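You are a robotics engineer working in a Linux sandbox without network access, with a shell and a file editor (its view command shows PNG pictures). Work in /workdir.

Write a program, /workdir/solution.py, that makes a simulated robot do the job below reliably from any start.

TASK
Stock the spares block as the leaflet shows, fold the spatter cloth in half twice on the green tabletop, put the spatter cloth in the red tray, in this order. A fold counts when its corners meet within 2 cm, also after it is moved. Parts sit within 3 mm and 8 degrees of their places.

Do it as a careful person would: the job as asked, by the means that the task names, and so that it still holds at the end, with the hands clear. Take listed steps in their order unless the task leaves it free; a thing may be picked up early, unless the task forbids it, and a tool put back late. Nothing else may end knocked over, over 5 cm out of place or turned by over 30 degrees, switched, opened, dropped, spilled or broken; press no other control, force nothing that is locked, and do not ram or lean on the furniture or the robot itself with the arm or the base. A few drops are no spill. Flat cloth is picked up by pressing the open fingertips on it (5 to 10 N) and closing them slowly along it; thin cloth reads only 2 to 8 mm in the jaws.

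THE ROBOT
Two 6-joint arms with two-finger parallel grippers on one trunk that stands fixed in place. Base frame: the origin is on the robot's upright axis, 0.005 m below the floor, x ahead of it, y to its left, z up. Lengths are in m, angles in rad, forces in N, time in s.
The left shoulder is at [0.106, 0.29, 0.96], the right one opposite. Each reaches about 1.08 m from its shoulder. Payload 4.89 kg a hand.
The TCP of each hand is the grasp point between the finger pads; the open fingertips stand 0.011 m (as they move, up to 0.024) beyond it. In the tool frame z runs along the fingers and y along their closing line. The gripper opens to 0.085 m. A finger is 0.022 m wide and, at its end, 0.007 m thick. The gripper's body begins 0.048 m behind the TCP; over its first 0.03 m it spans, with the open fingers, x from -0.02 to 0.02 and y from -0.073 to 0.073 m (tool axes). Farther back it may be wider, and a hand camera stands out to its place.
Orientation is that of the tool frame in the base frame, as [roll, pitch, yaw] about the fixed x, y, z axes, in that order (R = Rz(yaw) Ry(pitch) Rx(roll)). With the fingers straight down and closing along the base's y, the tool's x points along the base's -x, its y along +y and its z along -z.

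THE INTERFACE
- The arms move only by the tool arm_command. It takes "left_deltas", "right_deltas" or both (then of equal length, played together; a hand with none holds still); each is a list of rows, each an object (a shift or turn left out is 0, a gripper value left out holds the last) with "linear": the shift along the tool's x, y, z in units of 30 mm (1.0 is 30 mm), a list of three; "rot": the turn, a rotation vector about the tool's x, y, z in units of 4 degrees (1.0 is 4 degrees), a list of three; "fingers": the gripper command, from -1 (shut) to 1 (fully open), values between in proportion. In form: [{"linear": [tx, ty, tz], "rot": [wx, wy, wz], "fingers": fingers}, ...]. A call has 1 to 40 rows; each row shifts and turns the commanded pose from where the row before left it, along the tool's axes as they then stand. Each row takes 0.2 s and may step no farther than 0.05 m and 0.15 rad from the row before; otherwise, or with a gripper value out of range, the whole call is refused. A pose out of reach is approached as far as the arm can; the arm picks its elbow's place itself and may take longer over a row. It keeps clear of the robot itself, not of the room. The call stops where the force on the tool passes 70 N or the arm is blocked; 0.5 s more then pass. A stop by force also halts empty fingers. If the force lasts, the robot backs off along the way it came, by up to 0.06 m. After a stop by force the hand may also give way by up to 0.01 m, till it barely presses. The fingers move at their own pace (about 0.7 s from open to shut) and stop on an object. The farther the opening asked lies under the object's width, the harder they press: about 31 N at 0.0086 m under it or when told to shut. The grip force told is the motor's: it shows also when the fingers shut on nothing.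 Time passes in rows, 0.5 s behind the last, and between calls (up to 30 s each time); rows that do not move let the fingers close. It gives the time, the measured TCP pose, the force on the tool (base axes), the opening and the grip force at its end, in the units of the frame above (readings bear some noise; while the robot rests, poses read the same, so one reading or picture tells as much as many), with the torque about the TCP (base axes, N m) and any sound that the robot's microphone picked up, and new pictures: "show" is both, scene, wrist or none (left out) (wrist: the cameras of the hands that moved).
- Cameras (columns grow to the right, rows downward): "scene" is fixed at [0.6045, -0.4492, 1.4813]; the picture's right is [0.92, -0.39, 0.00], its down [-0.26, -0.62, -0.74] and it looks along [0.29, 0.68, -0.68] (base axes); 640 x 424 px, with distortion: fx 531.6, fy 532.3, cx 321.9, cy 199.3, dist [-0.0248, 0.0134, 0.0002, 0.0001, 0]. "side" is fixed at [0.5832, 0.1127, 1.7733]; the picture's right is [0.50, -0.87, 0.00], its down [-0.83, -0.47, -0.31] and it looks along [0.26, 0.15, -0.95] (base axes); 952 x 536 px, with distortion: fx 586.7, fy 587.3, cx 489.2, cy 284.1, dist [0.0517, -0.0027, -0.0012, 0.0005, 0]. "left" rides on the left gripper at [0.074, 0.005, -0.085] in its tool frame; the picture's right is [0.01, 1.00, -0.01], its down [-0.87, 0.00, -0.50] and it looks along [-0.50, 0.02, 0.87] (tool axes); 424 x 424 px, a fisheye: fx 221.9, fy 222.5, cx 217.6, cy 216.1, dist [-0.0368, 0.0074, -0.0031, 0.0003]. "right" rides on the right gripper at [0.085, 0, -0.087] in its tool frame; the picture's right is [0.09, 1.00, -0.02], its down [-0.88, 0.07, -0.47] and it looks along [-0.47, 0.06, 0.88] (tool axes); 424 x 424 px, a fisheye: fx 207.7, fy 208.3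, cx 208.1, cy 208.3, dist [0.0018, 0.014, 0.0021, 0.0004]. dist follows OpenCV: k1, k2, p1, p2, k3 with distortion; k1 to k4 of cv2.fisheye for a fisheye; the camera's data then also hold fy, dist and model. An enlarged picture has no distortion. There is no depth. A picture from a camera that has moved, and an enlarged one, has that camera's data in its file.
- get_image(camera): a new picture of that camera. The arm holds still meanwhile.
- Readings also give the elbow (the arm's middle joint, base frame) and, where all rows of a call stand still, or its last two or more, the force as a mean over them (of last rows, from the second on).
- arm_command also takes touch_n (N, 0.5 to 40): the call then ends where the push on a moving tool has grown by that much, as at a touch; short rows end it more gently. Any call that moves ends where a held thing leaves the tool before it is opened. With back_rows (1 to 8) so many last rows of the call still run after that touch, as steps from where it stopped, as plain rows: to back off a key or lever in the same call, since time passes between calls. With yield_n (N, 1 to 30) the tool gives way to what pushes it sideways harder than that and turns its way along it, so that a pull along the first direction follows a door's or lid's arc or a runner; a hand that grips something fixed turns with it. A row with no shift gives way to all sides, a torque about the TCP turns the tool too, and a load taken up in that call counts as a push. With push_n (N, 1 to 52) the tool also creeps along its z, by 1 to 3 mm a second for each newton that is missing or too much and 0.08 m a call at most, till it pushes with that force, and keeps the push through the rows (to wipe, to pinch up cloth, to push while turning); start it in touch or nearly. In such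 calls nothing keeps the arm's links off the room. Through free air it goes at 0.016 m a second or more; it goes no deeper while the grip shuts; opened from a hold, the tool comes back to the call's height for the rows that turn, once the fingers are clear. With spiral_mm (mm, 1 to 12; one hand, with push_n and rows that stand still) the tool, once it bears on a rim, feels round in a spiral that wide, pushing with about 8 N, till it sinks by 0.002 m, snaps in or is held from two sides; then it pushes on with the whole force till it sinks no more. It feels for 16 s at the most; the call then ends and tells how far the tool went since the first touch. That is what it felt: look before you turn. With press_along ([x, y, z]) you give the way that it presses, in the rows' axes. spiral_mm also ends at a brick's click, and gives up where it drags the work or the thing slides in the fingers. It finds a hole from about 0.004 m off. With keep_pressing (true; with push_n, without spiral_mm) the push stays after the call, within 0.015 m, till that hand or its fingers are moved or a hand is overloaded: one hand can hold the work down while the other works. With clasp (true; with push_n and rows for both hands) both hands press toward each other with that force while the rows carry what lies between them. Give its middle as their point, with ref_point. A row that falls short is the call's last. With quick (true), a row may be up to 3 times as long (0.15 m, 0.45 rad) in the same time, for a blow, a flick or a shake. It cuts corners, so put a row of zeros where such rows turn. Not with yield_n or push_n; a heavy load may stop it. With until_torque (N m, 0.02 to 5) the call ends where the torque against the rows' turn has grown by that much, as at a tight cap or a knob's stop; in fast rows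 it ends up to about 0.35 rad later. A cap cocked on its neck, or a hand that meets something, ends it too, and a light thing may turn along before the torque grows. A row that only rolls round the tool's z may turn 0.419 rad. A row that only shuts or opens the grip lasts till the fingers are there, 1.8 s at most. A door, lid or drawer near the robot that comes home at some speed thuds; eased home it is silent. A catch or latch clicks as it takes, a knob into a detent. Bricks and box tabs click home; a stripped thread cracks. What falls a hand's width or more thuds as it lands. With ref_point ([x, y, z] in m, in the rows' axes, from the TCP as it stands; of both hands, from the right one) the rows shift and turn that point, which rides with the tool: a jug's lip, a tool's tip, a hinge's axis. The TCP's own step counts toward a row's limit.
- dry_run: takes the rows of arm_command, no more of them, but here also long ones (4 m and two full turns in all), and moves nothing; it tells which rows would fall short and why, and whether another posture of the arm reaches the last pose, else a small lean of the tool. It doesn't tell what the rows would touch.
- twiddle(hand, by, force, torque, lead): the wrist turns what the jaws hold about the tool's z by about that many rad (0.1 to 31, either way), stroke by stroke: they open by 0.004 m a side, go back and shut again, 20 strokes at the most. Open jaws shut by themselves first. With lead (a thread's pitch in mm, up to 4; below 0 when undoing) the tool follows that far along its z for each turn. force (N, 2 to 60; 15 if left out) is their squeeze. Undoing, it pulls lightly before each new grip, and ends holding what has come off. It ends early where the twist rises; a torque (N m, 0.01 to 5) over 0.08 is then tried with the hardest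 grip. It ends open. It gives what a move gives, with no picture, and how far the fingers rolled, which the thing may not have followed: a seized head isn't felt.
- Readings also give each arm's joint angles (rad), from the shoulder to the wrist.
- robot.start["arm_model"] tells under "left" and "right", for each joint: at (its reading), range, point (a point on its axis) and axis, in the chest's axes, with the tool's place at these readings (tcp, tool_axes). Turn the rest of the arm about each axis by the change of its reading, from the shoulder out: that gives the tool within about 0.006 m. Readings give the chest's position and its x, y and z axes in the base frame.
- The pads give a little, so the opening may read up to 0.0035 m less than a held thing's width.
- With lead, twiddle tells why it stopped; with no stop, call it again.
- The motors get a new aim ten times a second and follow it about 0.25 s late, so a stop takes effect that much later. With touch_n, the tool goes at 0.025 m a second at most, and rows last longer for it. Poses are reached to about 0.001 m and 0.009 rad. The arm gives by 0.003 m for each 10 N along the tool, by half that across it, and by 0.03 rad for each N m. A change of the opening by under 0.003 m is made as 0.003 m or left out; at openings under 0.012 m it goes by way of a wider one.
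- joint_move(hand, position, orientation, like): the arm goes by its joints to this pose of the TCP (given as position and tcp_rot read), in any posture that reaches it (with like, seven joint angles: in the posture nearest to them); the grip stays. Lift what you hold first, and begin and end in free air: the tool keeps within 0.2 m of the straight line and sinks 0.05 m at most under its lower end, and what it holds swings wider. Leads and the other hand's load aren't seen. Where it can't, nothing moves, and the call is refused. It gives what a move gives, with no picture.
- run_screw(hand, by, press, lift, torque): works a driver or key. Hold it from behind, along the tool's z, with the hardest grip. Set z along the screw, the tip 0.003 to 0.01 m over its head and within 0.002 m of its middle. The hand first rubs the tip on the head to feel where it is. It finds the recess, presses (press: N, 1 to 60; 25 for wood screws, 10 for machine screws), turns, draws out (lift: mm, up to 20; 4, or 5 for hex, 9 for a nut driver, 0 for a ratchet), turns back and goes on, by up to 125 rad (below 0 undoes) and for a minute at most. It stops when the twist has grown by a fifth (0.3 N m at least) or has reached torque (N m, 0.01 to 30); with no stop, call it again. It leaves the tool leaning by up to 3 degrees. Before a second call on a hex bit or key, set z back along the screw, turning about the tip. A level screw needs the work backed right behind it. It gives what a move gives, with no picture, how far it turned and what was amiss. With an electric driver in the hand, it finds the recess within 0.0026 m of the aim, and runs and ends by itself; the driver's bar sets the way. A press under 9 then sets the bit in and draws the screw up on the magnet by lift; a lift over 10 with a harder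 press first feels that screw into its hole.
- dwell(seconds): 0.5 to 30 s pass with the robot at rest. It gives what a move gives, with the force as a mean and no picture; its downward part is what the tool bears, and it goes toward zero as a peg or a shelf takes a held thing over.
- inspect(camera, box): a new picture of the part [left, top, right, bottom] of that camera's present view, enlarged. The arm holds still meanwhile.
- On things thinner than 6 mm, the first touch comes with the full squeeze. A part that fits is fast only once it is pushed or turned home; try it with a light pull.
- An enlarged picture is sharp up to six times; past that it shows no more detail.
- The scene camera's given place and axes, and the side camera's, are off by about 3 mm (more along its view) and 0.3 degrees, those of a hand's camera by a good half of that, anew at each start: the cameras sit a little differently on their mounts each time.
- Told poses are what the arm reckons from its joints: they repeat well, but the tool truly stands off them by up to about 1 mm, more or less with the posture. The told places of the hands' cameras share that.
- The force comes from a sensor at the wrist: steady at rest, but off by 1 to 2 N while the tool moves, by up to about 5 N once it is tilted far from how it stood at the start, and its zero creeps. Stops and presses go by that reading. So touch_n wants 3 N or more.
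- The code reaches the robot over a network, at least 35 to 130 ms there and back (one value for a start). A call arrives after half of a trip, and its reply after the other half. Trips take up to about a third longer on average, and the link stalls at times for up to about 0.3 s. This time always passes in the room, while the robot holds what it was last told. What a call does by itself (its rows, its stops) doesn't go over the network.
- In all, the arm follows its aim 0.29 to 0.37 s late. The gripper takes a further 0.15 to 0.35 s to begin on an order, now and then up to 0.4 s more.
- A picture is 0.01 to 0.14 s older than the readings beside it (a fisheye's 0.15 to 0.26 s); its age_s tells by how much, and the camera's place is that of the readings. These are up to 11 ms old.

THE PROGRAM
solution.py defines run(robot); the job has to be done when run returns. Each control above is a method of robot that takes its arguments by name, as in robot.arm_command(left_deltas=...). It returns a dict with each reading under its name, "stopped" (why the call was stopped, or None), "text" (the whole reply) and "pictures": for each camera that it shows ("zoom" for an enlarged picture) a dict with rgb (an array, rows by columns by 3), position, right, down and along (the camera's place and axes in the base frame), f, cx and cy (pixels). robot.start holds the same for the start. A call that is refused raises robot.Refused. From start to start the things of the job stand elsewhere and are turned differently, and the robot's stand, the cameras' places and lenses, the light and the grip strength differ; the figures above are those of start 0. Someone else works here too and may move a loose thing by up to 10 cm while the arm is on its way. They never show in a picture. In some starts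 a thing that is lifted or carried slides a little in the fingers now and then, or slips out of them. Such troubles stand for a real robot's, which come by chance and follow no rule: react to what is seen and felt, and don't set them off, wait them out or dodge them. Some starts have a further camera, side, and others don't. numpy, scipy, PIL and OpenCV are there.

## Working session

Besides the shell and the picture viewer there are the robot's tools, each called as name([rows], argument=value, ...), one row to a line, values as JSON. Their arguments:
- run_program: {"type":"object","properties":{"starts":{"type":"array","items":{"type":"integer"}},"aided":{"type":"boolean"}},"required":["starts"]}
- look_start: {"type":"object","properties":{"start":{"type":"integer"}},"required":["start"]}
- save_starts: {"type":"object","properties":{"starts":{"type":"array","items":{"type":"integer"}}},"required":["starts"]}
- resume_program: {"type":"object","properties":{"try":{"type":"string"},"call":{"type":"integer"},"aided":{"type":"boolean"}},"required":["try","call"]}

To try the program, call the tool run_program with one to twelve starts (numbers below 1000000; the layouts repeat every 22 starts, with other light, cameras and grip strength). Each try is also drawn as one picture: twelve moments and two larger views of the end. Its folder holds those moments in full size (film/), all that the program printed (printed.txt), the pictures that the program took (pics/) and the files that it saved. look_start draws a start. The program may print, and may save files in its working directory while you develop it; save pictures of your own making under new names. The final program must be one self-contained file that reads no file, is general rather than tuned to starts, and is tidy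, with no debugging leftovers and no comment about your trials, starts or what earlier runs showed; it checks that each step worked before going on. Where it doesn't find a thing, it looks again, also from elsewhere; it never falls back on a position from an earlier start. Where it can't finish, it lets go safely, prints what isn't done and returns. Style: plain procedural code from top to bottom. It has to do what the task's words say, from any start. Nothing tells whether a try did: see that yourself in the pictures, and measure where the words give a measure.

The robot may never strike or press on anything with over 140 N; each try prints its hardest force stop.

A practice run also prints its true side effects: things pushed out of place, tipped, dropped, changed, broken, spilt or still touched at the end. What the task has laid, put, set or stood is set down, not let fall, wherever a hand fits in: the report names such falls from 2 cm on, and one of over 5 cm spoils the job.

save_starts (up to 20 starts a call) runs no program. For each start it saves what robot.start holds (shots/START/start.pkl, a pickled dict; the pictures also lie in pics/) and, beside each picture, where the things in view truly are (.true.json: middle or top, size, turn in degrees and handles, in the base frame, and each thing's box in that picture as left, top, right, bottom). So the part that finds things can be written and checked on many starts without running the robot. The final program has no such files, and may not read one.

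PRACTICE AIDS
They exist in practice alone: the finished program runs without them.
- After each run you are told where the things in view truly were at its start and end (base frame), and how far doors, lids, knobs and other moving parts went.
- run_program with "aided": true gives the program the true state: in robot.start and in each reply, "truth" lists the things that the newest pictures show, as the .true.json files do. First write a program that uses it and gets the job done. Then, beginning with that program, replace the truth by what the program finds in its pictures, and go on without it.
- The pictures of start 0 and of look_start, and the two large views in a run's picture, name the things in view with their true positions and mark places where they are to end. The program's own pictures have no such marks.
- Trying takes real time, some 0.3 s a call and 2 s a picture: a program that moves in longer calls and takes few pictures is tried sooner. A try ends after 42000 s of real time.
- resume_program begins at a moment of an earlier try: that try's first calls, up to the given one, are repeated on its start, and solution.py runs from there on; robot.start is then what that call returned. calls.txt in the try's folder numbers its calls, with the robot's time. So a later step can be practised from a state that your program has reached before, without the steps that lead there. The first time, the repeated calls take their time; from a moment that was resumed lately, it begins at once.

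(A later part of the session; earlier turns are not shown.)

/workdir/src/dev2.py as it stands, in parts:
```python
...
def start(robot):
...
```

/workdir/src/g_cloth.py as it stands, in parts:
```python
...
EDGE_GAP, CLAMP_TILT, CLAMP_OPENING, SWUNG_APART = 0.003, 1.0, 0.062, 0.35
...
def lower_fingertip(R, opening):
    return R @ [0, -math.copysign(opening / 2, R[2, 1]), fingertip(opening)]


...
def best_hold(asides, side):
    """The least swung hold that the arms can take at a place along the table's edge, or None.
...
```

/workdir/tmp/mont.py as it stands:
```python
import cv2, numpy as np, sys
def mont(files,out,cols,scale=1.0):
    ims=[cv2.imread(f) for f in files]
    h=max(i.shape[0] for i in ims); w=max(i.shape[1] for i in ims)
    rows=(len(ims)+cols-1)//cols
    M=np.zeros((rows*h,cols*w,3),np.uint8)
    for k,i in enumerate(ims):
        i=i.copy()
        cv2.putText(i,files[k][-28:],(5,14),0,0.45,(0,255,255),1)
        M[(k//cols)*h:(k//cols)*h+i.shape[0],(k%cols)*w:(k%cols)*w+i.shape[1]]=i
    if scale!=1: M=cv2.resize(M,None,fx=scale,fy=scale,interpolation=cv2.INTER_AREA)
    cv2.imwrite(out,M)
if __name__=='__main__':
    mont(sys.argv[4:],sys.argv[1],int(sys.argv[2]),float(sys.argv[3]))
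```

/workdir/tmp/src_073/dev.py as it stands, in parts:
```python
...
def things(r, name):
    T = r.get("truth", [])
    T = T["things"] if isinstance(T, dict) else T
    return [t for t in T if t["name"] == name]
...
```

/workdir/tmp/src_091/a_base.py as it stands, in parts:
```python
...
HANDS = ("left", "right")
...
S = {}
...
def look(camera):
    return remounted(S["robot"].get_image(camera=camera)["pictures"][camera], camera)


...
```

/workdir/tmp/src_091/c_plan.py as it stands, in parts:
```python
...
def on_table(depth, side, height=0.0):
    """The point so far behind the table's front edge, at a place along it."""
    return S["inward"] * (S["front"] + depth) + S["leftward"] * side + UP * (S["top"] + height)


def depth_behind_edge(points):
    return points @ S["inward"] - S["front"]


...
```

run_program(starts=[225,226,227,228,229,230,231,232,233,234,235])

```text
start 225: the program ran to its end; ended at 541 s after 247 calls; force stops 0; side effects: none; picture: runs/092_start225/film.png
truly, at the start (base frame, m): spares block middle [0.815, -0.185, 0.763], turned -122.0 degrees; gas nozzle middle [0.789, -0.11, 0.765], turned 91.0 degrees; contact tip middle [0.711, -0.198, 0.746], turned 51.0 degrees; gas nozzle middle [0.618, -0.265, 0.765], turned -103.0 degrees; contact tip middle [0.67, -0.249, 0.746], turned 45.0 degrees; gas nozzle middle [0.732, -0.149, 0.765], turned 32.0 degrees; contact tip middle [0.738, -0.267, 0.746], turned 60.0 degrees; gas nozzle middle [0.584, -0.312, 0.765], turned -107.0 degrees; contact tip middle [0.737, -0.34, 0.746], turned 65.0 degrees; spatter cloth middle [0.688, -0.517, 0.742], its own corners [[0.649, -0.318, 0.741], [0.488, -0.546, 0.742], [0.736, -0.702, 0.741], [0.875, -0.5, 0.741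]], 97% lying open; green tabletop top [0.519, -0.874, 0.74], turned -131.0 degrees; red tray top [0.951, -0.359, 0.744], turned -126.0 degrees; blue work t-shirt middle [0.36, -0.778, 0.763], its own corners (two of the hem, then the upper outer ends) [[0.545, -0.676, 0.742], [0.396, -0.732, 0.741], [0.426, -0.878, 0.753], [0.5, -0.731, 0.756]], the middle of its top edge [0.266, -0.911, 0.781], 23% lying open; degreaser spray bottle middle [0.82, 0.174, 0.853], turned 65.0 degrees
truly, at the end (base frame, m): spares block middle [0.815, -0.185, 0.763], turned -122.0 degrees; gas nozzle middle [0.864, -0.144, 0.788], turned 142.0 degrees; contact tip middle [0.787, -0.191, 0.773], turned 45.0 degrees; gas nozzle middle [0.821, -0.212, 0.788], turned -67.0 degrees; contact tip middle [0.765, -0.226, 0.773], turned 92.0 degrees; gas nozzle middle [0.842, -0.178, 0.788], turned 67.0 degrees; contact tip middle [0.83, -0.122, 0.773], turned 14.0 degrees; gas nozzle middle [0.799, -0.246, 0.788], turned -68.0 degrees; contact tip middle [0.808, -0.157, 0.773], turned 47.0 degrees; spatter cloth middle [0.938, -0.36, 0.749], its own corners [[0.854, -0.38, 0.749], [0.85, -0.377, 0.747], [0.851, -0.378, 0.746], [0.855, -0.376, 0.751]], 26% lying open; green tabletop top [0.519, -0.874, 0.74], turned -131.0 degrees; red tray top [0.951, -0.359, 0.744], turned -126.0 degrees; round frame foot middle [0.701, 0.438, 0.761], turned 10.0 degrees

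start 226: the program ran to its end; ended at 599 s after 263 calls; force stops 0; side effects: none; picture: runs/092_start226/film.png
truly, at the start (base frame, m): spares block middle [0.719, 0.531, 0.768], turned -76.0 degrees; gas nozzle middle [0.635, 0.521, 0.77], turned 147.0 degrees; contact tip middle [0.665, 0.384, 0.75], turned 114.0 degrees; gas nozzle middle [0.87, 0.602, 0.77], turned -100.0 degrees; contact tip middle [0.649, 0.324, 0.75], turned 67.0 degrees; gas nozzle middle [0.617, 0.475, 0.77], turned -146.0 degrees; contact tip middle [0.731, 0.386, 0.75], turned 118.0 degrees; gas nozzle middle [0.616, 0.39, 0.77], turned -81.0 degrees; contact tip middle [0.756, 0.336, 0.75], turned 81.0 degrees; spatter cloth middle [0.793, 0.164, 0.745], its own corners [[0.628, 0.281, 0.744], [0.667, 0.005, 0.745], [0.955, 0.063, 0.744], [0.916, 0.305, 0.744]], 97% lying open; green tabletop top [0.963, -0.213, 0.743], turned -87.0 degrees; red tray top [0.918, 0.436, 0.748], turned -91.0 degrees; blue work t-shirt middle [0.781, -0.253, 0.766], its own corners (two of the hem, then the upper outer ends) [[0.845, -0.051, 0.745], [0.776, -0.195, 0.745], [0.898, -0.281, 0.756], [0.85, -0.123, 0.759]], the middle of its top edge [0.804, -0.414, 0.784], 23% lying open; short steel tube middle [0.455, 0.724, 0.803], turned 104.0 degrees
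truly, at the end (base frame, m): spares block middle [0.719, 0.531, 0.768], turned -76.0 degrees; gas nozzle middle [0.755, 0.473, 0.795], turned 128.0 degrees; contact tip middle [0.692, 0.547, 0.779], turned -169.0 degrees; gas nozzle middle [0.724, 0.599, 0.795], turned -69.0 degrees; contact tip middle [0.682, 0.589, 0.779], turned 165.0 degrees; gas nozzle middle [0.746, 0.515, 0.795], turned -68.0 degrees; contact tip middle [0.713, 0.463, 0.779], turned 114.0 degrees; gas nozzle middle [0.734, 0.557, 0.795], turned 9.0 degrees; contact tip middle [0.703, 0.505, 0.779], turned 119.0 degrees; spatter cloth middle [0.899, 0.44, 0.753], its own corners [[0.848, 0.517, 0.752], [0.848, 0.511, 0.753], [0.847, 0.503, 0.756], [0.848, 0.509, 0.748]], 27% lying open; green tabletop top [0.963, -0.213, 0.743], turned -87.0 degrees; red tray top [0.918, 0.436, 0.748], turned -91.0 degrees; short steel tube middle [0.455, 0.724, 0.803], turned 104.0 degrees

start 227: the program ran to its end; ended at 617 s after 268 calls; force stops 0; side effects: none; picture: runs/092_start227/film.png
truly, at the start (base frame, m): spares block middle [0.723, 0.508, 0.772], turned -87.0 degrees; gas nozzle middle [0.632, 0.472, 0.774], turned 72.0 degrees; contact tip middle [0.682, 0.379, 0.754], turned 106.0 degrees; gas nozzle middle [0.634, 0.42, 0.774], turned 39.0 degrees; contact tip middle [0.65, 0.33, 0.754], turned 110.0 degrees; gas nozzle middle [0.868, 0.608, 0.774], turned 110.0 degrees; contact tip middle [0.78, 0.4, 0.754], turned 86.0 degrees; gas nozzle middle [0.638, 0.276, 0.774], turned 141.0 degrees; contact tip middle [0.772, 0.326, 0.754], turned 87.0 degrees; spatter cloth middle [0.869, 0.171, 0.75], its own corners [[0.733, 0.322, 0.749], [0.711,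 0.044, 0.75], [1.004, 0.037, 0.749], [1.02, 0.281, 0.749]], 97% lying open; green tabletop top [0.981, -0.21, 0.748], turned -87.0 degrees; red tray top [0.925, 0.445, 0.752], turned -89.0 degrees
truly, at the end (base frame, m): spares block middle [0.723, 0.508, 0.772], turned -87.0 degrees; gas nozzle middle [0.742, 0.573, 0.799], turned 72.0 degrees; contact tip middle [0.701, 0.528, 0.783], turned 90.0 degrees; gas nozzle middle [0.743, 0.531, 0.799], turned 8.0 degrees; contact tip middle [0.705, 0.443, 0.783], turned 165.0 degrees; gas nozzle middle [0.745, 0.487, 0.799], turned 126.0 degrees; contact tip middle [0.699, 0.571, 0.783], turned 136.0 degrees; gas nozzle middle [0.748, 0.446, 0.799], turned -144.0 degrees; contact tip middle [0.703, 0.486, 0.783], turned 90.0 degrees; spatter cloth middle [0.909, 0.455, 0.756], its own corners [[0.855, 0.525, 0.755], [0.855, 0.521, 0.756], [0.855, 0.516, 0.758], [0.856, 0.525, 0.753]], 26% lying open; green tabletop top [0.981, -0.21, 0.748], turned -87.0 degrees; red tray top [0.925, 0.445, 0.752], turned -89.0 degrees

start 228: the program ran to its end; ended at 554 s after 252 calls; force stops 0; side effects: none; picture: runs/092_start228/film.png
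truly, at the start (base frame, m): spares block middle [0.845, 0.504, 0.758], turned -82.0 degrees; gas nozzle middle [0.745, 0.622, 0.761], turned -8.0 degrees; contact tip middle [0.782, 0.377, 0.741], turned 59.0 degrees; gas nozzle middle [0.772, 0.454, 0.761], turned 175.0 degrees; contact tip middle [0.777, 0.31, 0.741], turned 82.0 degrees; gas nozzle middle [0.722, 0.286, 0.761], turned -32.0 degrees; contact tip middle [0.865, 0.361, 0.741], turned 82.0 degrees; gas nozzle middle [0.828, 0.613, 0.761], turned -80.0 degrees; contact tip middle [0.839, 0.307, 0.741], turned 85.0 degrees; spatter cloth middle [0.947, 0.153, 0.737], its own corners [[0.805, 0.298, 0.736], [0.794, 0.019, 0.737], [1.088, 0.024, 0.736], [1.093, 0.269, 0.736]], 98% lying open; green tabletop top [1.048, -0.236, 0.735], turned -90.0 degrees; red tray top [1.021, 0.456, 0.739], turned -89.0 degrees; short steel tube middle [0.676, 0.719, 0.795], turned -73.0 degrees; spacer sleeve middle [0.546, 0.87, 0.751], turned 33.0 degrees; jig star knob middle [0.48, 0.872, 0.748], turned -136.0 degrees; round frame foot middle [0.399, 0.875, 0.756], turned 22.0 degrees
truly, at the end (base frame, m): spares block middle [0.838, 0.468, 0.758], turned -82.0 degrees; gas nozzle middle [0.855, 0.492, 0.784], turned -10.0 degrees; contact tip middle [0.826, 0.405, 0.769], turned 107.0 degrees; gas nozzle middle [0.86, 0.451, 0.784], turned -112.0 degrees; contact tip middle [0.815, 0.486, 0.769], turned 73.0 degrees; gas nozzle middle [0.849, 0.532, 0.784], turned 61.0 degrees; contact tip middle [0.809, 0.526, 0.769], turned 121.0 degrees; gas nozzle middle [0.866, 0.41, 0.784], turned -152.0 degrees; contact tip middle [0.82, 0.445, 0.769], turned 60.0 degrees; spatter cloth middle [0.999, 0.466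, 0.744], its own corners [[0.957, 0.528, 0.743], [0.953, 0.535, 0.745], [0.981, 0.529, 0.75], [0.936, 0.521, 0.74]], 24% lying open; green tabletop top [1.048, -0.236, 0.735], turned -90.0 degrees; red tray top [1.021, 0.456, 0.739], turned -89.0 degrees

start 229: the program ran to its end; ended at 539 s after 246 calls; force stops 0; side effects: none; picture: runs/092_start229/film.png
truly, at the start (base frame, m): spares block middle [0.9, -0.182, 0.76], turned -134.0 degrees; gas nozzle middle [0.821, -0.109, 0.762], turned 23.0 degrees; contact tip middle [0.731, -0.196, 0.742], turned 43.0 degrees; gas nozzle middle [0.85, -0.063, 0.762], turned -108.0 degrees; contact tip middle [0.717, -0.257, 0.742], turned 46.0 degrees; gas nozzle middle [0.677, -0.228, 0.762], turned -113.0 degrees; contact tip middle [0.806, -0.259, 0.742], turned 46.0 degrees; gas nozzle middle [0.779, -0.188, 0.762], turned -153.0 degrees; contact tip middle [0.77, -0.327, 0.742], turned 48.0 degrees; spatter cloth middle [0.677, -0.47, 0.737], its own corners [[0.688, -0.268, 0.737], [0.475, -0.448, 0.738], [0.677, -0.661, 0.737], [0.861, -0.499, 0.737]], 97% lying open; green tabletop top [0.492, -0.818, 0.736], turned -137.0 degrees; red tray top [0.955, -0.365, 0.74], turned -136.0 degrees; blue work t-shirt middle [0.346, -0.704, 0.758], its own corners (two of the hem, then the upper outer ends) [[0.541, -0.624, 0.737], [0.386, -0.663, 0.737], [0.399, -0.811, 0.748], [0.49, -0.674, 0.752]], the middle of its top edge [0.237, -0.824, 0.777], 23% lying open
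truly, at the end (base frame, m): spares block middle [0.9, -0.182, 0.76], turned -134.0 degrees; gas nozzle middle [0.93, -0.181, 0.787], turned 52.0 degrees; contact tip middle [0.87, -0.182, 0.771], turned 45.0 degrees; gas nozzle middle [0.9, -0.212, 0.787], turned -92.0 degrees; contact tip middle [0.84, -0.213, 0.771], turned 46.0 degrees; gas nozzle middle [0.87, -0.242, 0.787], turned -83.0 degrees; contact tip middle [0.929, -0.121, 0.771], turned 46.0 degrees; gas nozzle middle [0.96, -0.151, 0.787], turned -143.0 degrees; contact tip middle [0.899, -0.152, 0.771], turned 45.0 degrees; spatter cloth middle [0.942, -0.358, 0.746], its own corners [[0.86, -0.374, 0.747], [0.848, -0.375, 0.746], [0.853, -0.369, 0.743], [0.862, -0.369, 0.749]], 27% lying open; green tabletop top [0.492, -0.818, 0.736], turned -137.0 degrees; red tray top [0.955, -0.365, 0.74], turned -136.0 degrees

start 230: the program ran to its end; ended at 530 s after 248 calls; force stops 0; side effects: none; picture: runs/092_start230/film.png
truly, at the start (base frame, m): spares block middle [0.885, -0.13, 0.767], turned -139.0 degrees; gas nozzle middle [0.881, 0.008, 0.77], turned 124.0 degrees; contact tip middle [0.753, -0.137, 0.748], turned 15.0 degrees; gas nozzle middle [0.565, -0.315, 0.77], turned 177.0 degrees; contact tip middle [0.716, -0.224, 0.748], turned 39.0 degrees; gas nozzle middle [0.823, -0.041, 0.77], turned -112.0 degrees; contact tip middle [0.78, -0.208, 0.748], turned 41.0 degrees; gas nozzle middle [0.917, -0.012, 0.77], turned -35.0 degrees; contact tip middle [0.801, -0.307, 0.748], turned 32.0 degrees; spatter cloth middle [0.709, -0.42, 0.743], its own corners [[0.697, -0.218, 0.743], [0.506, -0.422, 0.744], [0.731, -0.61, 0.743], [0.895, -0.429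, 0.743]], 96% lying open; green tabletop top [0.524, -0.8, 0.742], turned -134.0 degrees; red tray top [0.998, -0.279, 0.746], turned -147.0 degrees; short steel tube middle [0.86, 0.217, 0.802], turned -86.0 degrees; degreaser spray bottle middle [0.991, 0.128, 0.854], turned -135.0 degrees; blue work t-shirt middle [0.372, -0.693, 0.764], its own corners (two of the hem, then the upper outer ends) [[0.563, -0.604, 0.743], [0.41, -0.65, 0.743], [0.43, -0.798, 0.754], [0.514, -0.656, 0.758]], the middle of its top edge [0.269, -0.819, 0.783], 23% lying open
truly, at the end (base frame, m): spares block middle [0.885, -0.13, 0.767], turned -139.0 degrees; gas nozzle middle [0.882, -0.161, 0.795], turned 141.0 degrees; contact tip middle [0.853, -0.128, 0.779], turned 29.0 degrees; gas nozzle middle [0.848, -0.192, 0.795], turned -154.0 degrees; contact tip middle [0.819, -0.157, 0.779], turned 30.0 degrees; gas nozzle middle [0.916, -0.134, 0.795], turned -97.0 degrees; contact tip middle [0.921, -0.069, 0.779], turned 59.0 degrees; gas nozzle middle [0.95, -0.103, 0.795], turned -18.0 degrees; contact tip middle [0.887, -0.099, 0.779], turned 30.0 degrees; spatter cloth middle [0.991, -0.269, 0.751], its own corners [[0.9, -0.261, 0.75], [0.905, -0.257, 0.748], [0.906, -0.263, 0.747], [0.905, -0.26, 0.752]], 25% lying open; green tabletop top [0.524, -0.8, 0.742], turned -134.0 degrees; red tray top [0.998, -0.279, 0.746], turned -147.0 degrees

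start 231: the program ran to its end; ended at 577 s after 249 calls; force stops 0; side effects: none; picture: runs/092_start231/film.png
truly, at the start (base frame, m): spares block middle [0.772, 0.426, 0.772], turned -98.0 degrees; gas nozzle middle [0.756, 0.54, 0.774], turned -140.0 degrees; contact tip middle [0.664, 0.304, 0.755], turned 97.0 degrees; gas nozzle middle [0.719, 0.472, 0.774], turned 145.0 degrees; contact tip middle [0.686, 0.268, 0.755], turned 87.0 degrees; gas nozzle middle [0.657, 0.118, 0.774], turned 159.0 degrees; contact tip middle [0.785, 0.236, 0.755], turned 93.0 degrees; gas nozzle middle [0.66, 0.378, 0.774], turned -84.0 degrees; contact tip middle [0.757, 0.307, 0.755], turned 105.0 degrees; spatter cloth middle [0.864, 0.074, 0.751], its own corners [[0.715, 0.211, 0.75], [0.719, -0.067, 0.752], [1.011, -0.048, 0.75], [1.004, 0.197, 0.75]], 97% lying open; green tabletop top [0.965, -0.3, 0.75], turned -91.0 degrees; red tray top [0.967, 0.364, 0.754], turned -105.0 degrees; blue work t-shirt middle [0.782, -0.328, 0.772], its own corners (two of the hem, then the upper outer ends) [[0.858, -0.131, 0.751], [0.78, -0.27, 0.751], [0.897, -0.363, 0.762], [0.859, -0.203, 0.765]], the middle of its top edge [0.795, -0.49, 0.79], 23% lying open
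truly, at the end (base frame, m): spares block middle [0.772, 0.426, 0.772], turned -98.0 degrees; gas nozzle middle [0.8, 0.482, 0.797], turned 175.0 degrees; contact tip middle [0.744, 0.369, 0.782], turned 120.0 degrees; gas nozzle middle [0.795, 0.443, 0.797], turned -156.0 degrees; contact tip middle [0.749, 0.409, 0.782], turned 75.0 degrees; gas nozzle middle [0.783, 0.364, 0.797], turned -111.0 degrees; contact tip middle [0.755, 0.448, 0.782], turned 122.0 degrees; gas nozzle middle [0.788, 0.403, 0.797], turned -24.0 degrees; contact tip middle [0.761, 0.488, 0.782], turned 134.0 degrees; spatter cloth middle [0.962, 0.353, 0.757], its own corners [[0.881, 0.319, 0.756], [0.884, 0.318, 0.758], [0.887, 0.319, 0.76], [0.882, 0.319, 0.755]], 26% lying open; green tabletop top [0.965, -0.3, 0.75], turned -91.0 degrees; red tray top [0.967, 0.364, 0.754], turned -105.0 degrees

start 232: the program ran to its end; ended at 542 s after 250 calls; force stops 0; side effects: none; picture: runs/092_start232/film.png
truly, at the start (base frame, m): spares block middle [0.92, -0.114, 0.759], turned -119.0 degrees; gas nozzle middle [0.983, -0.024, 0.762], turned 39.0 degrees; contact tip middle [0.779, -0.157, 0.742], turned 52.0 degrees; gas nozzle middle [0.809, -0.059, 0.762], turned -68.0 degrees; contact tip middle [0.747, -0.2, 0.742], turned 66.0 degrees; gas nozzle middle [0.852, -0.055, 0.762], turned -18.0 degrees; contact tip middle [0.834, -0.207, 0.742], turned 50.0 degrees; gas nozzle middle [0.784, -0.123, 0.762], turned -41.0 degrees; contact tip middle [0.837, -0.29, 0.742], turned 61.0 degrees; spatter cloth middle [0.736, -0.413, 0.737], its own corners [[0.731, -0.211, 0.737], [0.533, -0.407, 0.738], [0.751, -0.604, 0.737], [0.921, -0.429, 0.737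]], 96% lying open; green tabletop top [0.543, -0.772, 0.736], turned -134.0 degrees; red tray top [1.036, -0.287, 0.74], turned -134.0 degrees; brush jar middle [0.879, 0.264, 0.791], turned -126.0 degrees; blue work t-shirt middle [0.391, -0.666, 0.758], its own corners (two of the hem, then the upper outer ends) [[0.582, -0.576, 0.737], [0.429, -0.623, 0.737], [0.45, -0.771, 0.748], [0.533, -0.629, 0.752]], the middle of its top edge [0.288, -0.793, 0.777], 23% lying open; water bottle middle [1.026, 0.2, 0.871], turned 36.0 degrees
truly, at the end (base frame, m): spares block middle [0.92, -0.114, 0.759], turned -119.0 degrees; gas nozzle middle [0.97, -0.068, 0.786], turned 41.0 degrees; contact tip middle [0.891, -0.122, 0.771], turned 61.0 degrees; gas nozzle middle [0.906, -0.18, 0.786], turned -37.0 degrees; contact tip middle [0.87, -0.159, 0.771], turned 106.0 degrees; gas nozzle middle [0.949, -0.106, 0.786], turned 38.0 degrees; contact tip middle [0.933, -0.048, 0.771], turned 28.0 degrees; gas nozzle middle [0.928, -0.143, 0.786], turned -24.0 degrees; contact tip middle [0.912, -0.085, 0.771], turned 62.0 degrees; spatter cloth middle [1.027, -0.282, 0.746], its own corners [[0.94, -0.293, 0.746], [0.938, -0.295, 0.744], [0.94, -0.291, 0.742], [0.941, -0.29, 0.748]], 25% lying open; green tabletop top [0.543, -0.772, 0.736], turned -134.0 degrees; red tray top [1.036, -0.287, 0.74], turned -134.0 degrees; blue work t-shirt middle [0.391, -0.666, 0.758], its own corners (two of the hem, then the upper outer ends) [[0.582, -0.576, 0.737], [0.429, -0.623, 0.737], [0.45, -0.771, 0.748], [0.533, -0.629, 0.752]], the middle of its top edge [0.288, -0.793, 0.777], 23% lying open

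start 233: the program ran to its end; ended at 564 s after 249 calls; force stops 0; side effects: none; picture: runs/092_start233/film.png
truly, at the start (base frame, m): spares block middle [0.728, 0.439, 0.768], turned -98.0 degrees; gas nozzle middle [0.624, 0.36, 0.771], turned 45.0 degrees; contact tip middle [0.666, 0.316, 0.75], turned 98.0 degrees; gas nozzle middle [0.652, 0.521, 0.771], turned 32.0 degrees; contact tip middle [0.655, 0.278, 0.75], turned 80.0 degrees; gas nozzle middle [0.645, 0.394, 0.771], turned -112.0 degrees; contact tip middle [0.731, 0.322, 0.75], turned 87.0 degrees; gas nozzle middle [0.612, 0.214, 0.771], turned 41.0 degrees; contact tip middle [0.825, 0.28, 0.75], turned 57.0 degrees; spatter cloth middle [0.8, 0.077, 0.746], its own corners [[0.654, 0.216, 0.745], [0.654, -0.062, 0.746], [0.947, -0.047, 0.745], [0.943, 0.196, 0.745]], 96% lying open; green tabletop top [0.927, -0.293, 0.744], turned -90.0 degrees; red tray top [0.947, 0.424, 0.748], turned -90.0 degrees; water bottle middle [0.811, 0.75, 0.88], turned -6.0 degrees; flanged bronze bush middle [0.556, 0.825, 0.757], turned -33.0 degrees; flanged bronze bush middle [0.478, 0.825, 0.757], turned 51.0 degrees; jig star knob middle [0.365, 0.841, 0.756], turned 141.0 degrees
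truly, at the end (base frame, m): spares block middle [0.728, 0.439, 0.768], turned -98.0 degrees; gas nozzle middle [0.746, 0.415, 0.795], turned 97.0 degrees; contact tip middle [0.703, 0.421, 0.78], turned 105.0 degrees; gas nozzle middle [0.752, 0.457, 0.795], turned 32.0 degrees; contact tip middle [0.697, 0.378, 0.78], turned 121.0 degrees; gas nozzle middle [0.759, 0.501, 0.795], turned 126.0 degrees; contact tip middle [0.715, 0.506, 0.78], turned 135.0 degrees; gas nozzle middle [0.739, 0.372, 0.795], turned 116.0 degrees; contact tip middle [0.709, 0.464, 0.78], turned 120.0 degrees; spatter cloth middle [0.941, 0.406, 0.752], its own corners [[0.87, 0.356, 0.75], [0.872, 0.355, 0.752], [0.874, 0.355, 0.754], [0.873, 0.351, 0.749]], 26% lying open; green tabletop top [0.927, -0.293, 0.744], turned -90.0 degrees; red tray top [0.947, 0.424, 0.748], turned -90.0 degrees

start 234: the program ran to its end; ended at 623 s after 277 calls; force stops 0; side effects: none; picture: runs/092_start234/film.png
truly, at the start (base frame, m): spares block middle [0.893, -0.156, 0.762], turned -139.0 degrees; gas nozzle middle [0.739, -0.136, 0.764], turned -36.0 degrees; contact tip middle [0.726, -0.172, 0.744], turned 64.0 degrees; gas nozzle middle [0.777, -0.189, 0.764], turned 74.0 degrees; contact tip middle [0.719, -0.219, 0.744], turned 38.0 degrees; gas nozzle middle [0.835, -0.089, 0.764], turned -65.0 degrees; contact tip middle [0.83, -0.257, 0.744], turned 44.0 degrees; gas nozzle middle [0.781, -0.094, 0.764], turned -75.0 degrees; contact tip middle [0.818, -0.347, 0.744], turned 37.0 degrees; spatter cloth middle [0.717, -0.443, 0.74], its own corners [[0.705, -0.242, 0.739], [0.515, -0.444, 0.74], [0.74, -0.633, 0.739], [0.904, -0.449, 0.739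]], 94% lying open; green tabletop top [0.538, -0.827, 0.738], turned -132.0 degrees; red tray top [1.006, -0.31, 0.742], turned -130.0 degrees; blue work t-shirt middle [0.382, -0.726, 0.761], its own corners (two of the hem, then the upper outer ends) [[0.57, -0.63, 0.739], [0.419, -0.682, 0.739], [0.445, -0.829, 0.75], [0.523, -0.684, 0.754]], the middle of its top edge [0.284, -0.856, 0.779], 23% lying open
truly, at the end (base frame, m): spares block middle [0.893, -0.156, 0.762], turned -139.0 degrees; gas nozzle middle [0.859, -0.213, 0.788], turned -50.0 degrees; contact tip middle [0.864, -0.154, 0.773], turned 29.0 degrees; gas nozzle middle [0.956, -0.131, 0.788], turned 54.0 degrees; contact tip middle [0.896, -0.126, 0.773], turned 60.0 degrees; gas nozzle middle [0.924, -0.158, 0.788], turned -46.0 degrees; contact tip middle [0.927, -0.099, 0.773], turned 47.0 degrees; gas nozzle middle [0.891, -0.186, 0.788], turned -60.0 degrees; contact tip middle [0.832, -0.182, 0.773], turned 30.0 degrees; spatter cloth middle [0.995, -0.313, 0.745], its own corners [[0.907, -0.324, 0.746], [0.906, -0.324, 0.745], [0.909, -0.324, 0.743], [0.911, -0.325, 0.748]], 26% lying open; green tabletop top [0.538, -0.827, 0.738], turned -132.0 degrees; red tray top [1.006, -0.31, 0.742], turned -130.0 degrees

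start 235: the program ran to its end; ended at 530 s after 249 calls; force stops 0; side effects: none; picture: runs/092_start235/film.png
truly, at the start (base frame, m): spares block middle [0.782, -0.24, 0.769], turned -135.0 degrees; gas nozzle middle [0.772, -0.102, 0.772], turned 69.0 degrees; contact tip middle [0.664, -0.277, 0.752], turned 39.0 degrees; gas nozzle middle [0.64, -0.229, 0.772], turned -41.0 degrees; contact tip middle [0.615, -0.279, 0.752], turned 35.0 degrees; gas nozzle middle [0.725, -0.141, 0.772], turned 77.0 degrees; contact tip middle [0.703, -0.33, 0.752], turned 47.0 degrees; gas nozzle middle [0.891, -0.177, 0.772], turned -92.0 degrees; contact tip middle [0.653, -0.357, 0.752], turned 45.0 degrees; spatter cloth middle [0.622, -0.539, 0.748], its own corners [[0.63, -0.338, 0.747], [0.42, -0.52, 0.748], [0.625, -0.731, 0.747], [0.807, -0.567, 0.747]], 97% lying open; green tabletop top [0.412, -0.887, 0.746], turned -136.0 degrees; red tray top [0.921, -0.366, 0.75], turned -130.0 degrees; water bottle middle [0.8, 0.128, 0.882], turned -147.0 degrees; blue work t-shirt middle [0.263, -0.776, 0.769], its own corners (two of the hem, then the upper outer ends) [[0.456, -0.692, 0.748], [0.302, -0.734, 0.748], [0.319, -0.883, 0.759], [0.406, -0.743, 0.762]], the middle of its top edge [0.157, -0.9, 0.787], 23% lying open
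truly, at the end (base frame, m): spares block middle [0.782, -0.24, 0.769], turned -135.0 degrees; gas nozzle middle [0.812, -0.24, 0.795], turned 100.0 degrees; contact tip middle [0.782, -0.211, 0.78], turned 30.0 degrees; gas nozzle middle [0.753, -0.299, 0.795], turned -12.0 degrees; contact tip middle [0.724, -0.269, 0.78], turned 46.0 degrees; gas nozzle middle [0.783, -0.269, 0.795], turned 112.0 degrees; contact tip middle [0.812, -0.182, 0.78], turned 15.0 degrees; gas nozzle middle [0.84, -0.211, 0.795], turned -100.0 degrees; contact tip middle [0.753, -0.24, 0.78], turned 47.0 degrees; spatter cloth middle [0.913, -0.357, 0.757], its own corners [[0.828, -0.382, 0.756], [0.827, -0.383, 0.755], [0.831, -0.377, 0.752], [0.833, -0.376, 0.759]], 25% lying open; green tabletop top [0.412, -0.887, 0.746], turned -136.0 degrees; red tray top [0.921, -0.366, 0.75], turned -130.0 degrees
```

```bash
cd /workdir && ls runs/092_start228/pics/*.png | tail -22 | xargs -n1 basename | tr '\n' ' '; python tmp/mont.py tmp/m.png 5 0.75 $(ls runs/092_start228/pics/*.png | tail -15)
```

```text
182_zoom.png 189_zoom.png 196_zoom.png 198_left.png 199_zoom.png 200_zoom.png 202_left.png 212_left.png 215_left.png 216_right.png 224_left.png 233_left.png 234_right.png 239_left.png 242_left.png 250_left.png 258_left.png 267_left.png 270_left.png 278_left.png 287_left.png 295_left.png 
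```

View /workdir/tmp/m.png

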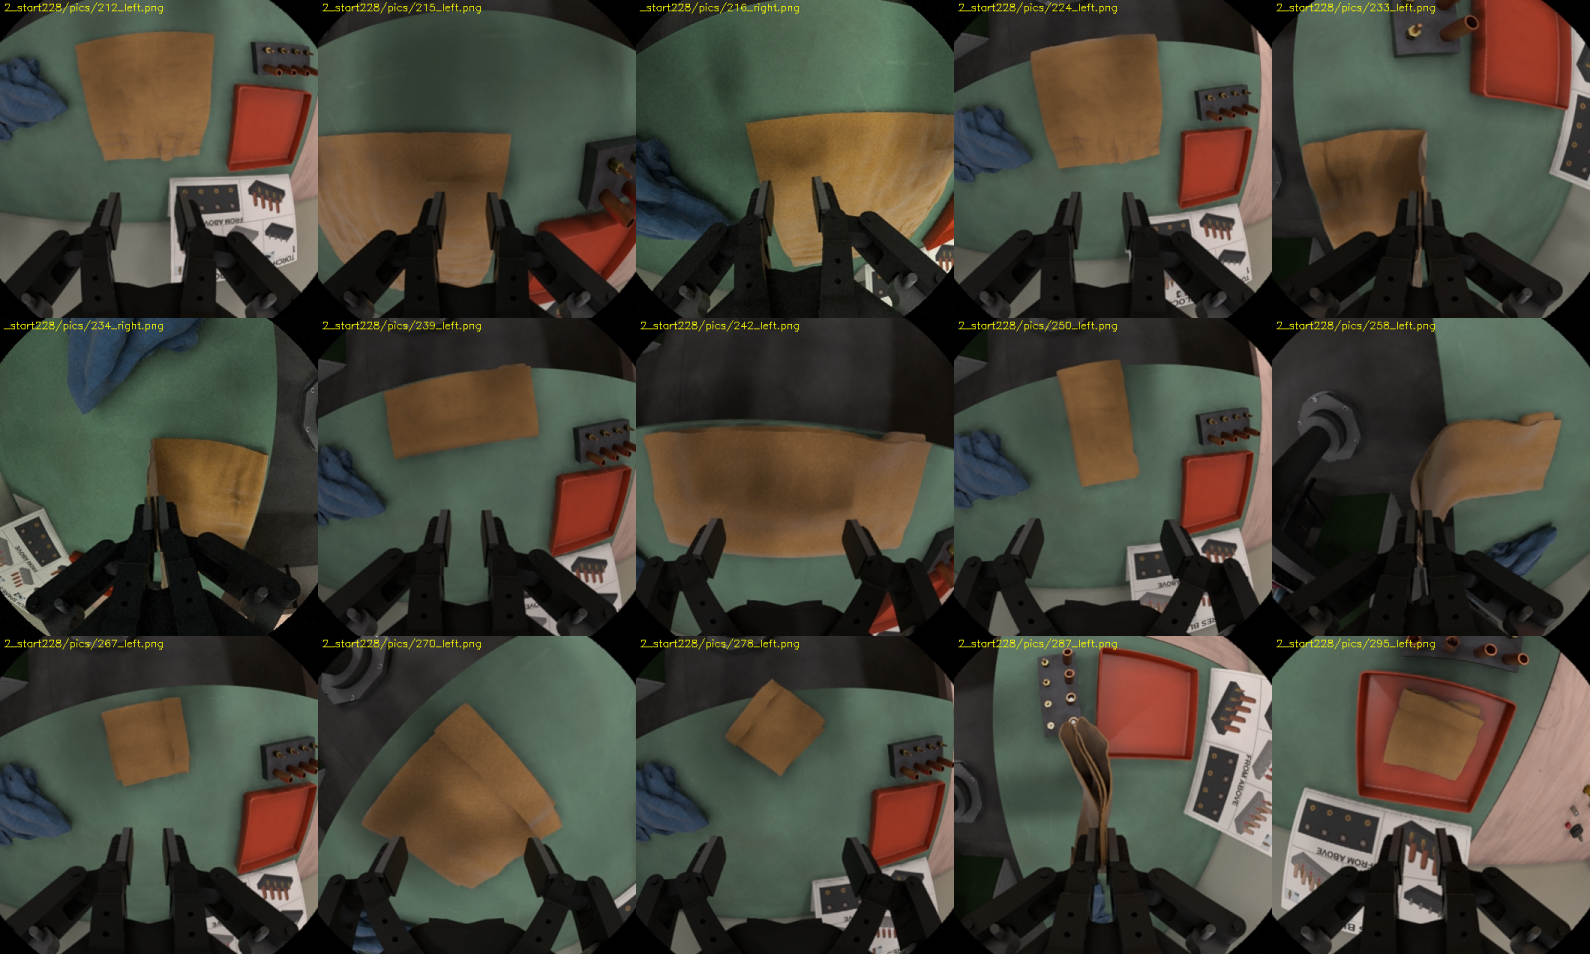

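View /workdir/runs/092_start228/film.png

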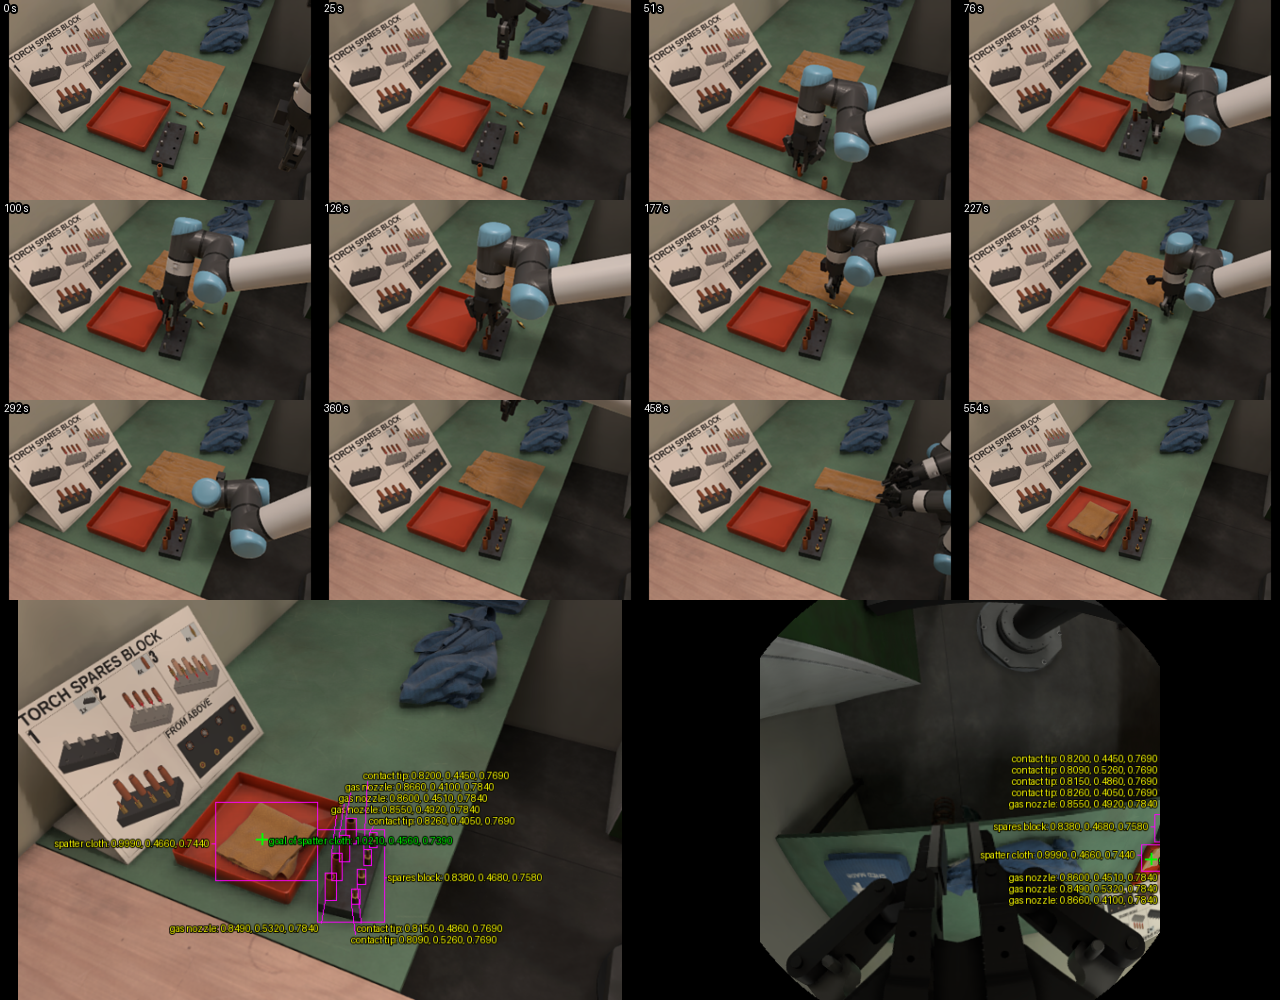

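```bash
cd /workdir && python - <<'E'
import cv2,numpy as np
d='runs/092_start228/pics/'
B={'212_left':(80,20,300,240),'224_left':(80,20,300,240),'233_left':(20,140,240,360),'234_right':(160,120,380,340),'239_left':(80,20,300,240),'250_left':(90,30,290,230),'258_left':(170,80,400,310),'270_left':(50,70,330,350)}
ims=[cv2.resize(cv2.imread(d+k+'.png')[b[1]:b[3],b[0]:b[2]],(400,400),interpolation=cv2.INTER_CUBIC) for k,b in B.items()]
ims=[cv2.convertScaleAbs(i,alpha=1.7,beta=-30) for i in ims]
cv2.imwrite('tmp/m.png',np.vstack([np.hstack(ims[:4]),np.hstack(ims[4:])]))
E
awk '$1>=165 && $1<=205' runs/092_start228/calls.txt | awk '{printf "%s %s %s; ",$1,$2,substr($4,1,3)}'
```

```text
165 332.7 ins; 166 336.6 arm; 167 336.7 get; 168 341.0 arm; 169 342.9 arm; 170 347.4 arm; 171 348.7 arm; 172 352.8 arm; 173 354.1 arm; 174 360.4 arm; 175 360.5 get; 176 365.1 arm; 177 367.0 arm; 178 367.1 get; 179 367.2 get; 180 368.3 arm; 181 370.8 arm; 182 372.9 arm; 183 378.0 arm; 184 379.3 arm; 185 384.4 arm; 186 384.5 get; 187 388.7 arm; 188 390.8 arm; 189 392.3 arm; 190 395.4 arm; 191 397.9 arm; 192 402.9 arm; 193 409.1 arm; 194 409.2 get; 195 409.3 get; 196 412.9 arm; 197 414.5 arm; 198 417.5 arm; 199 424.0 arm; 200 424.1 get; 201 426.7 arm; 202 428.6 arm; 203 428.7 get; 204 429.8 arm; 205 431.9 arm; 
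```

View /workdir/tmp/m.png

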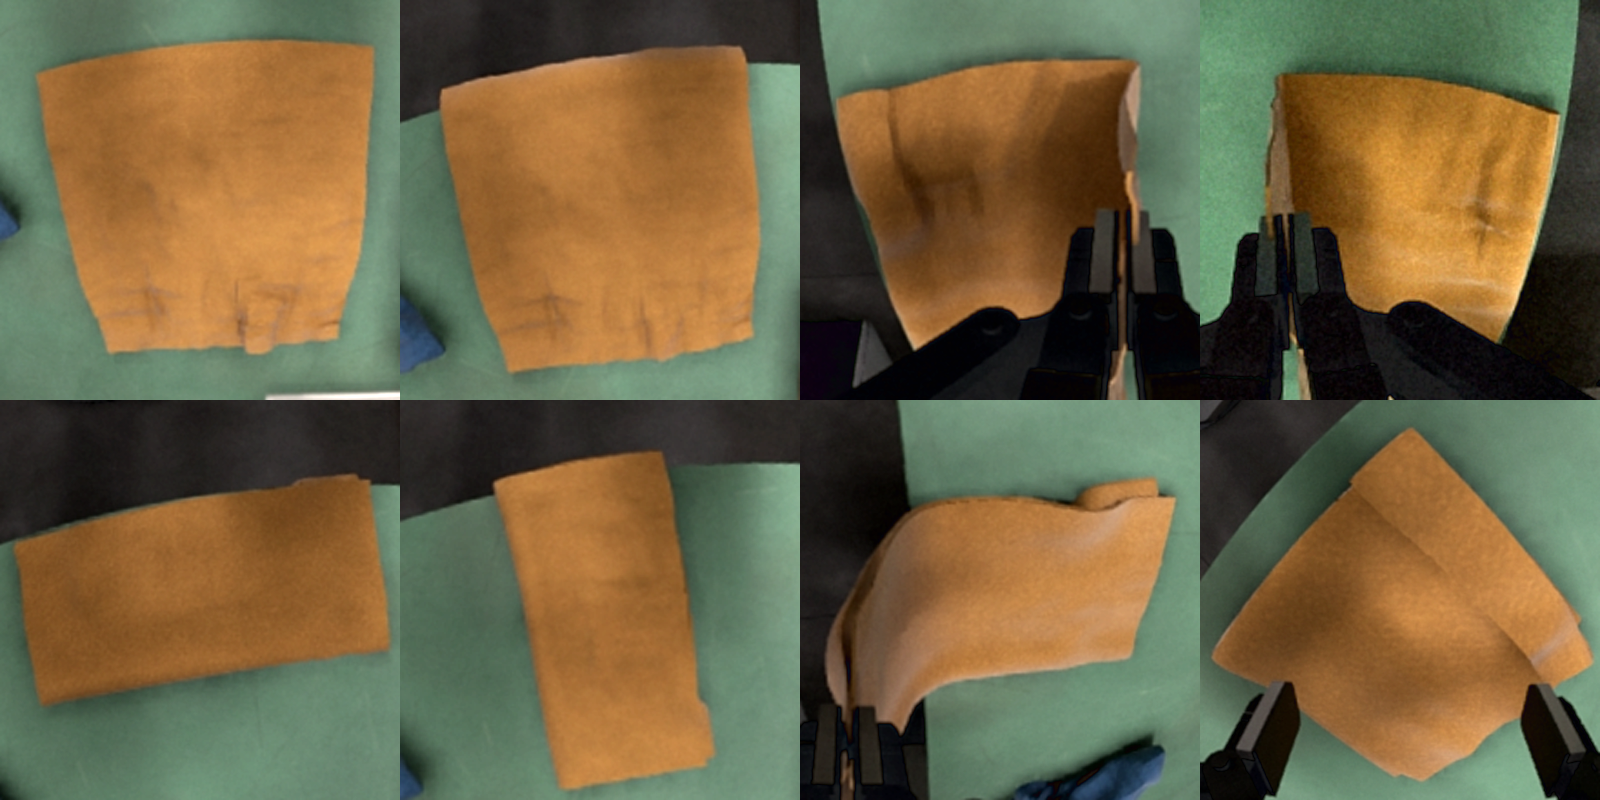

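```bash
cd /workdir && cat > tmp/v10.py <<'E'
import re,sys,numpy as np
for d in sys.argv[1:]:
    T=open(d+'/log.txt').read(); L=T.splitlines()
    cl=[i for i,l in enumerate(L) if ' clamp ' in l and 'None' not in l]
    if not cl: continue
    C=lambda l:np.array(eval(re.search(r'TRUE (\[\[.*\]\]) top',l).group(1)))
    pk=[C(l) for l in L[cl[0]:] if 'peek' in l and 'TRUE [[' in l][:2]
    ln=re.search(r' (\d+)x',[l for l in L[:cl[0]] if 'see_cloth' in l][-1]).group(1)
    print(f"L{int(d[-3:])%22:02d}",d[5:8],'len',ln,'top',pk[0][:2,[0,2]].mean(0).round().astype(int).tolist(),'low',pk[0][2:,[0,2]].tolist(),'laid',pk[1][2:,0].tolist())
E
python tmp/v10.py $(for d in runs/065_start140 runs/06[8-9]_* runs/07[0-1]_* runs/090_*; do [ -f $d/log.txt ] && echo $d; done) | sort | tr -d ' ' | paste - - 
```

```text
L00068len309top[33,322]low[[0,34],[6,34]]laid[33,45]	L01069len304top[30,320]low[[3,30],[15,29]]laid[34,44]
L01090len310top[32,323]low[[-5,34],[0,37]]laid[37,48]	L02069len301top[30,320]low[[11,25],[29,29]]laid[37,38]
L02090len300top[30,318]low[[16,24],[28,25]]laid[36,31]	L03068len308top[30,324]low[[0,32],[14,34]]laid[34,46]
L04068len302top[32,322]low[[4,28],[15,30]]laid[27,35]	L04090len301top[30,320]low[[12,28],[15,25]]laid[34,27]
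L05069len305top[29,320]low[[33,29],[20,33]]laid[43,55]	L05070len305top[30,319]low[[0,31],[4,33]]laid[38,56]
L05071len305top[29,319]low[[12,30],[5,33]]laid[36,39]	L05090len303top[30,318]low[[9,28],[12,30]]laid[31,37]
L06068len306top[31,320]low[[-2,30],[5,33]]laid[27,41]	L07069len304top[30,318]low[[0,28],[14,28]]laid[35,41]
L08065len300top[30,324]low[[18,26],[26,40]]laid[32,50]	L08069len300top[32,316]low[[9,23],[19,26]]laid[28,35]
L08090len300top[32,317]low[[10,24],[21,27]]laid[26,38]	L09070len301top[28,321]low[[11,28],[26,29]]laid[36,34]
L09071len300top[28,320]low[[40,29],[48,28]]laid[44,44]	L09090len300top[29,319]low[[34,25],[39,27]]laid[43,43]
L10070len306top[30,320]low[[28,29],[27,30]]laid[38,37]	L10071len306top[27,321]low[[11,30],[16,32]]laid[31,36]
L10090len307top[29,320]low[[6,31],[12,32]]laid[32,46]	L11069len306top[32,320]low[[6,30],[12,30]]laid[31,41]
L12069len308top[28,323]low[[6,34],[0,34]]laid[43,41]	L12070len308top[29,322]low[[3,32],[4,35]]laid[36,51]
L13069len304top[31,320]low[[1,28],[18,31]]laid[31,44]	L15069len305top[28,321]low[[37,32],[31,33]]laid[36,46]
L16069len305top[32,320]low[[11,30],[20,29]]laid[43,44]	L17070len304top[31,319]low[[1,30],[1,32]]laid[29,38]
L17071len304top[34,320]low[[3,30],[6,34]]laid[32,35]	L18070len309top[30,324]low[[12,32],[21,35]]laid[41,56]
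L19070len307top[30,324]low[[-1,35],[10,32]]laid[36,25]	L20070len300top[28,320]low[[3,28],[24,27]]laid[30,32]
L20090len301top[26,320]low[[26,26],[40,28]]laid[40,49]	
```

```bash
cd /workdir && cat > src/xr.py <<'E'
EXTRA.append({"name": "green tabletop", "top": [1.048, -0.236, 0.735], "yaw": -90.0})
def low():
    r = S["robot"].get_image(camera="scene"); C = np.array(things(r, "spatter cloth")[0]["own_corners"])[2:]
    return (np.c_[depth_behind_edge(C), C[:, 2] - S["top"]] * 1000).round().astype(int).tolist()
def run(robot):
    hand = start(robot)
    tips = {h: (S["pose"][h][0] + lower_fingertip(S["pose"][h][1], 0)) @ S["leftward"] for h in HANDS}
    side = np.mean(list(tips.values())); hold = best_hold({h: tips[h] - side for h in HANDS}, side)
    hang, laid = 0.287, (on_table(0.03, side), S["inward"], 0.278)
    def up(x=0): _cc(hold, laid, [(-0.03, 0.04, CLAMP_TILT), (0.05, 0.16, 0.5), (0.05, hang + 0.015, 0.1), (x, hang + 0.015, 0)], step=0.02)
    def show(tag): print(tag, low(), [rel(_le(h, laid, -S["inward"]))[0] for h in HANDS[::-1]])
    up(); t0 = S["t"]
    for k in range(24): v = low(); print(round(S["last"].get("time_s", 0) - t0, 2), v, end="; ")
    print(); look("left")
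    _cc(hold, laid, [(0, hang - 0.005, 0), (0.035, hang - 0.045, 0), (0.15, 0.115, 0.1), (0.09, 0.1, 0.3)], step=0.012); show("laid")
E
./mk dev2 xr
```

```text
(no output)
```

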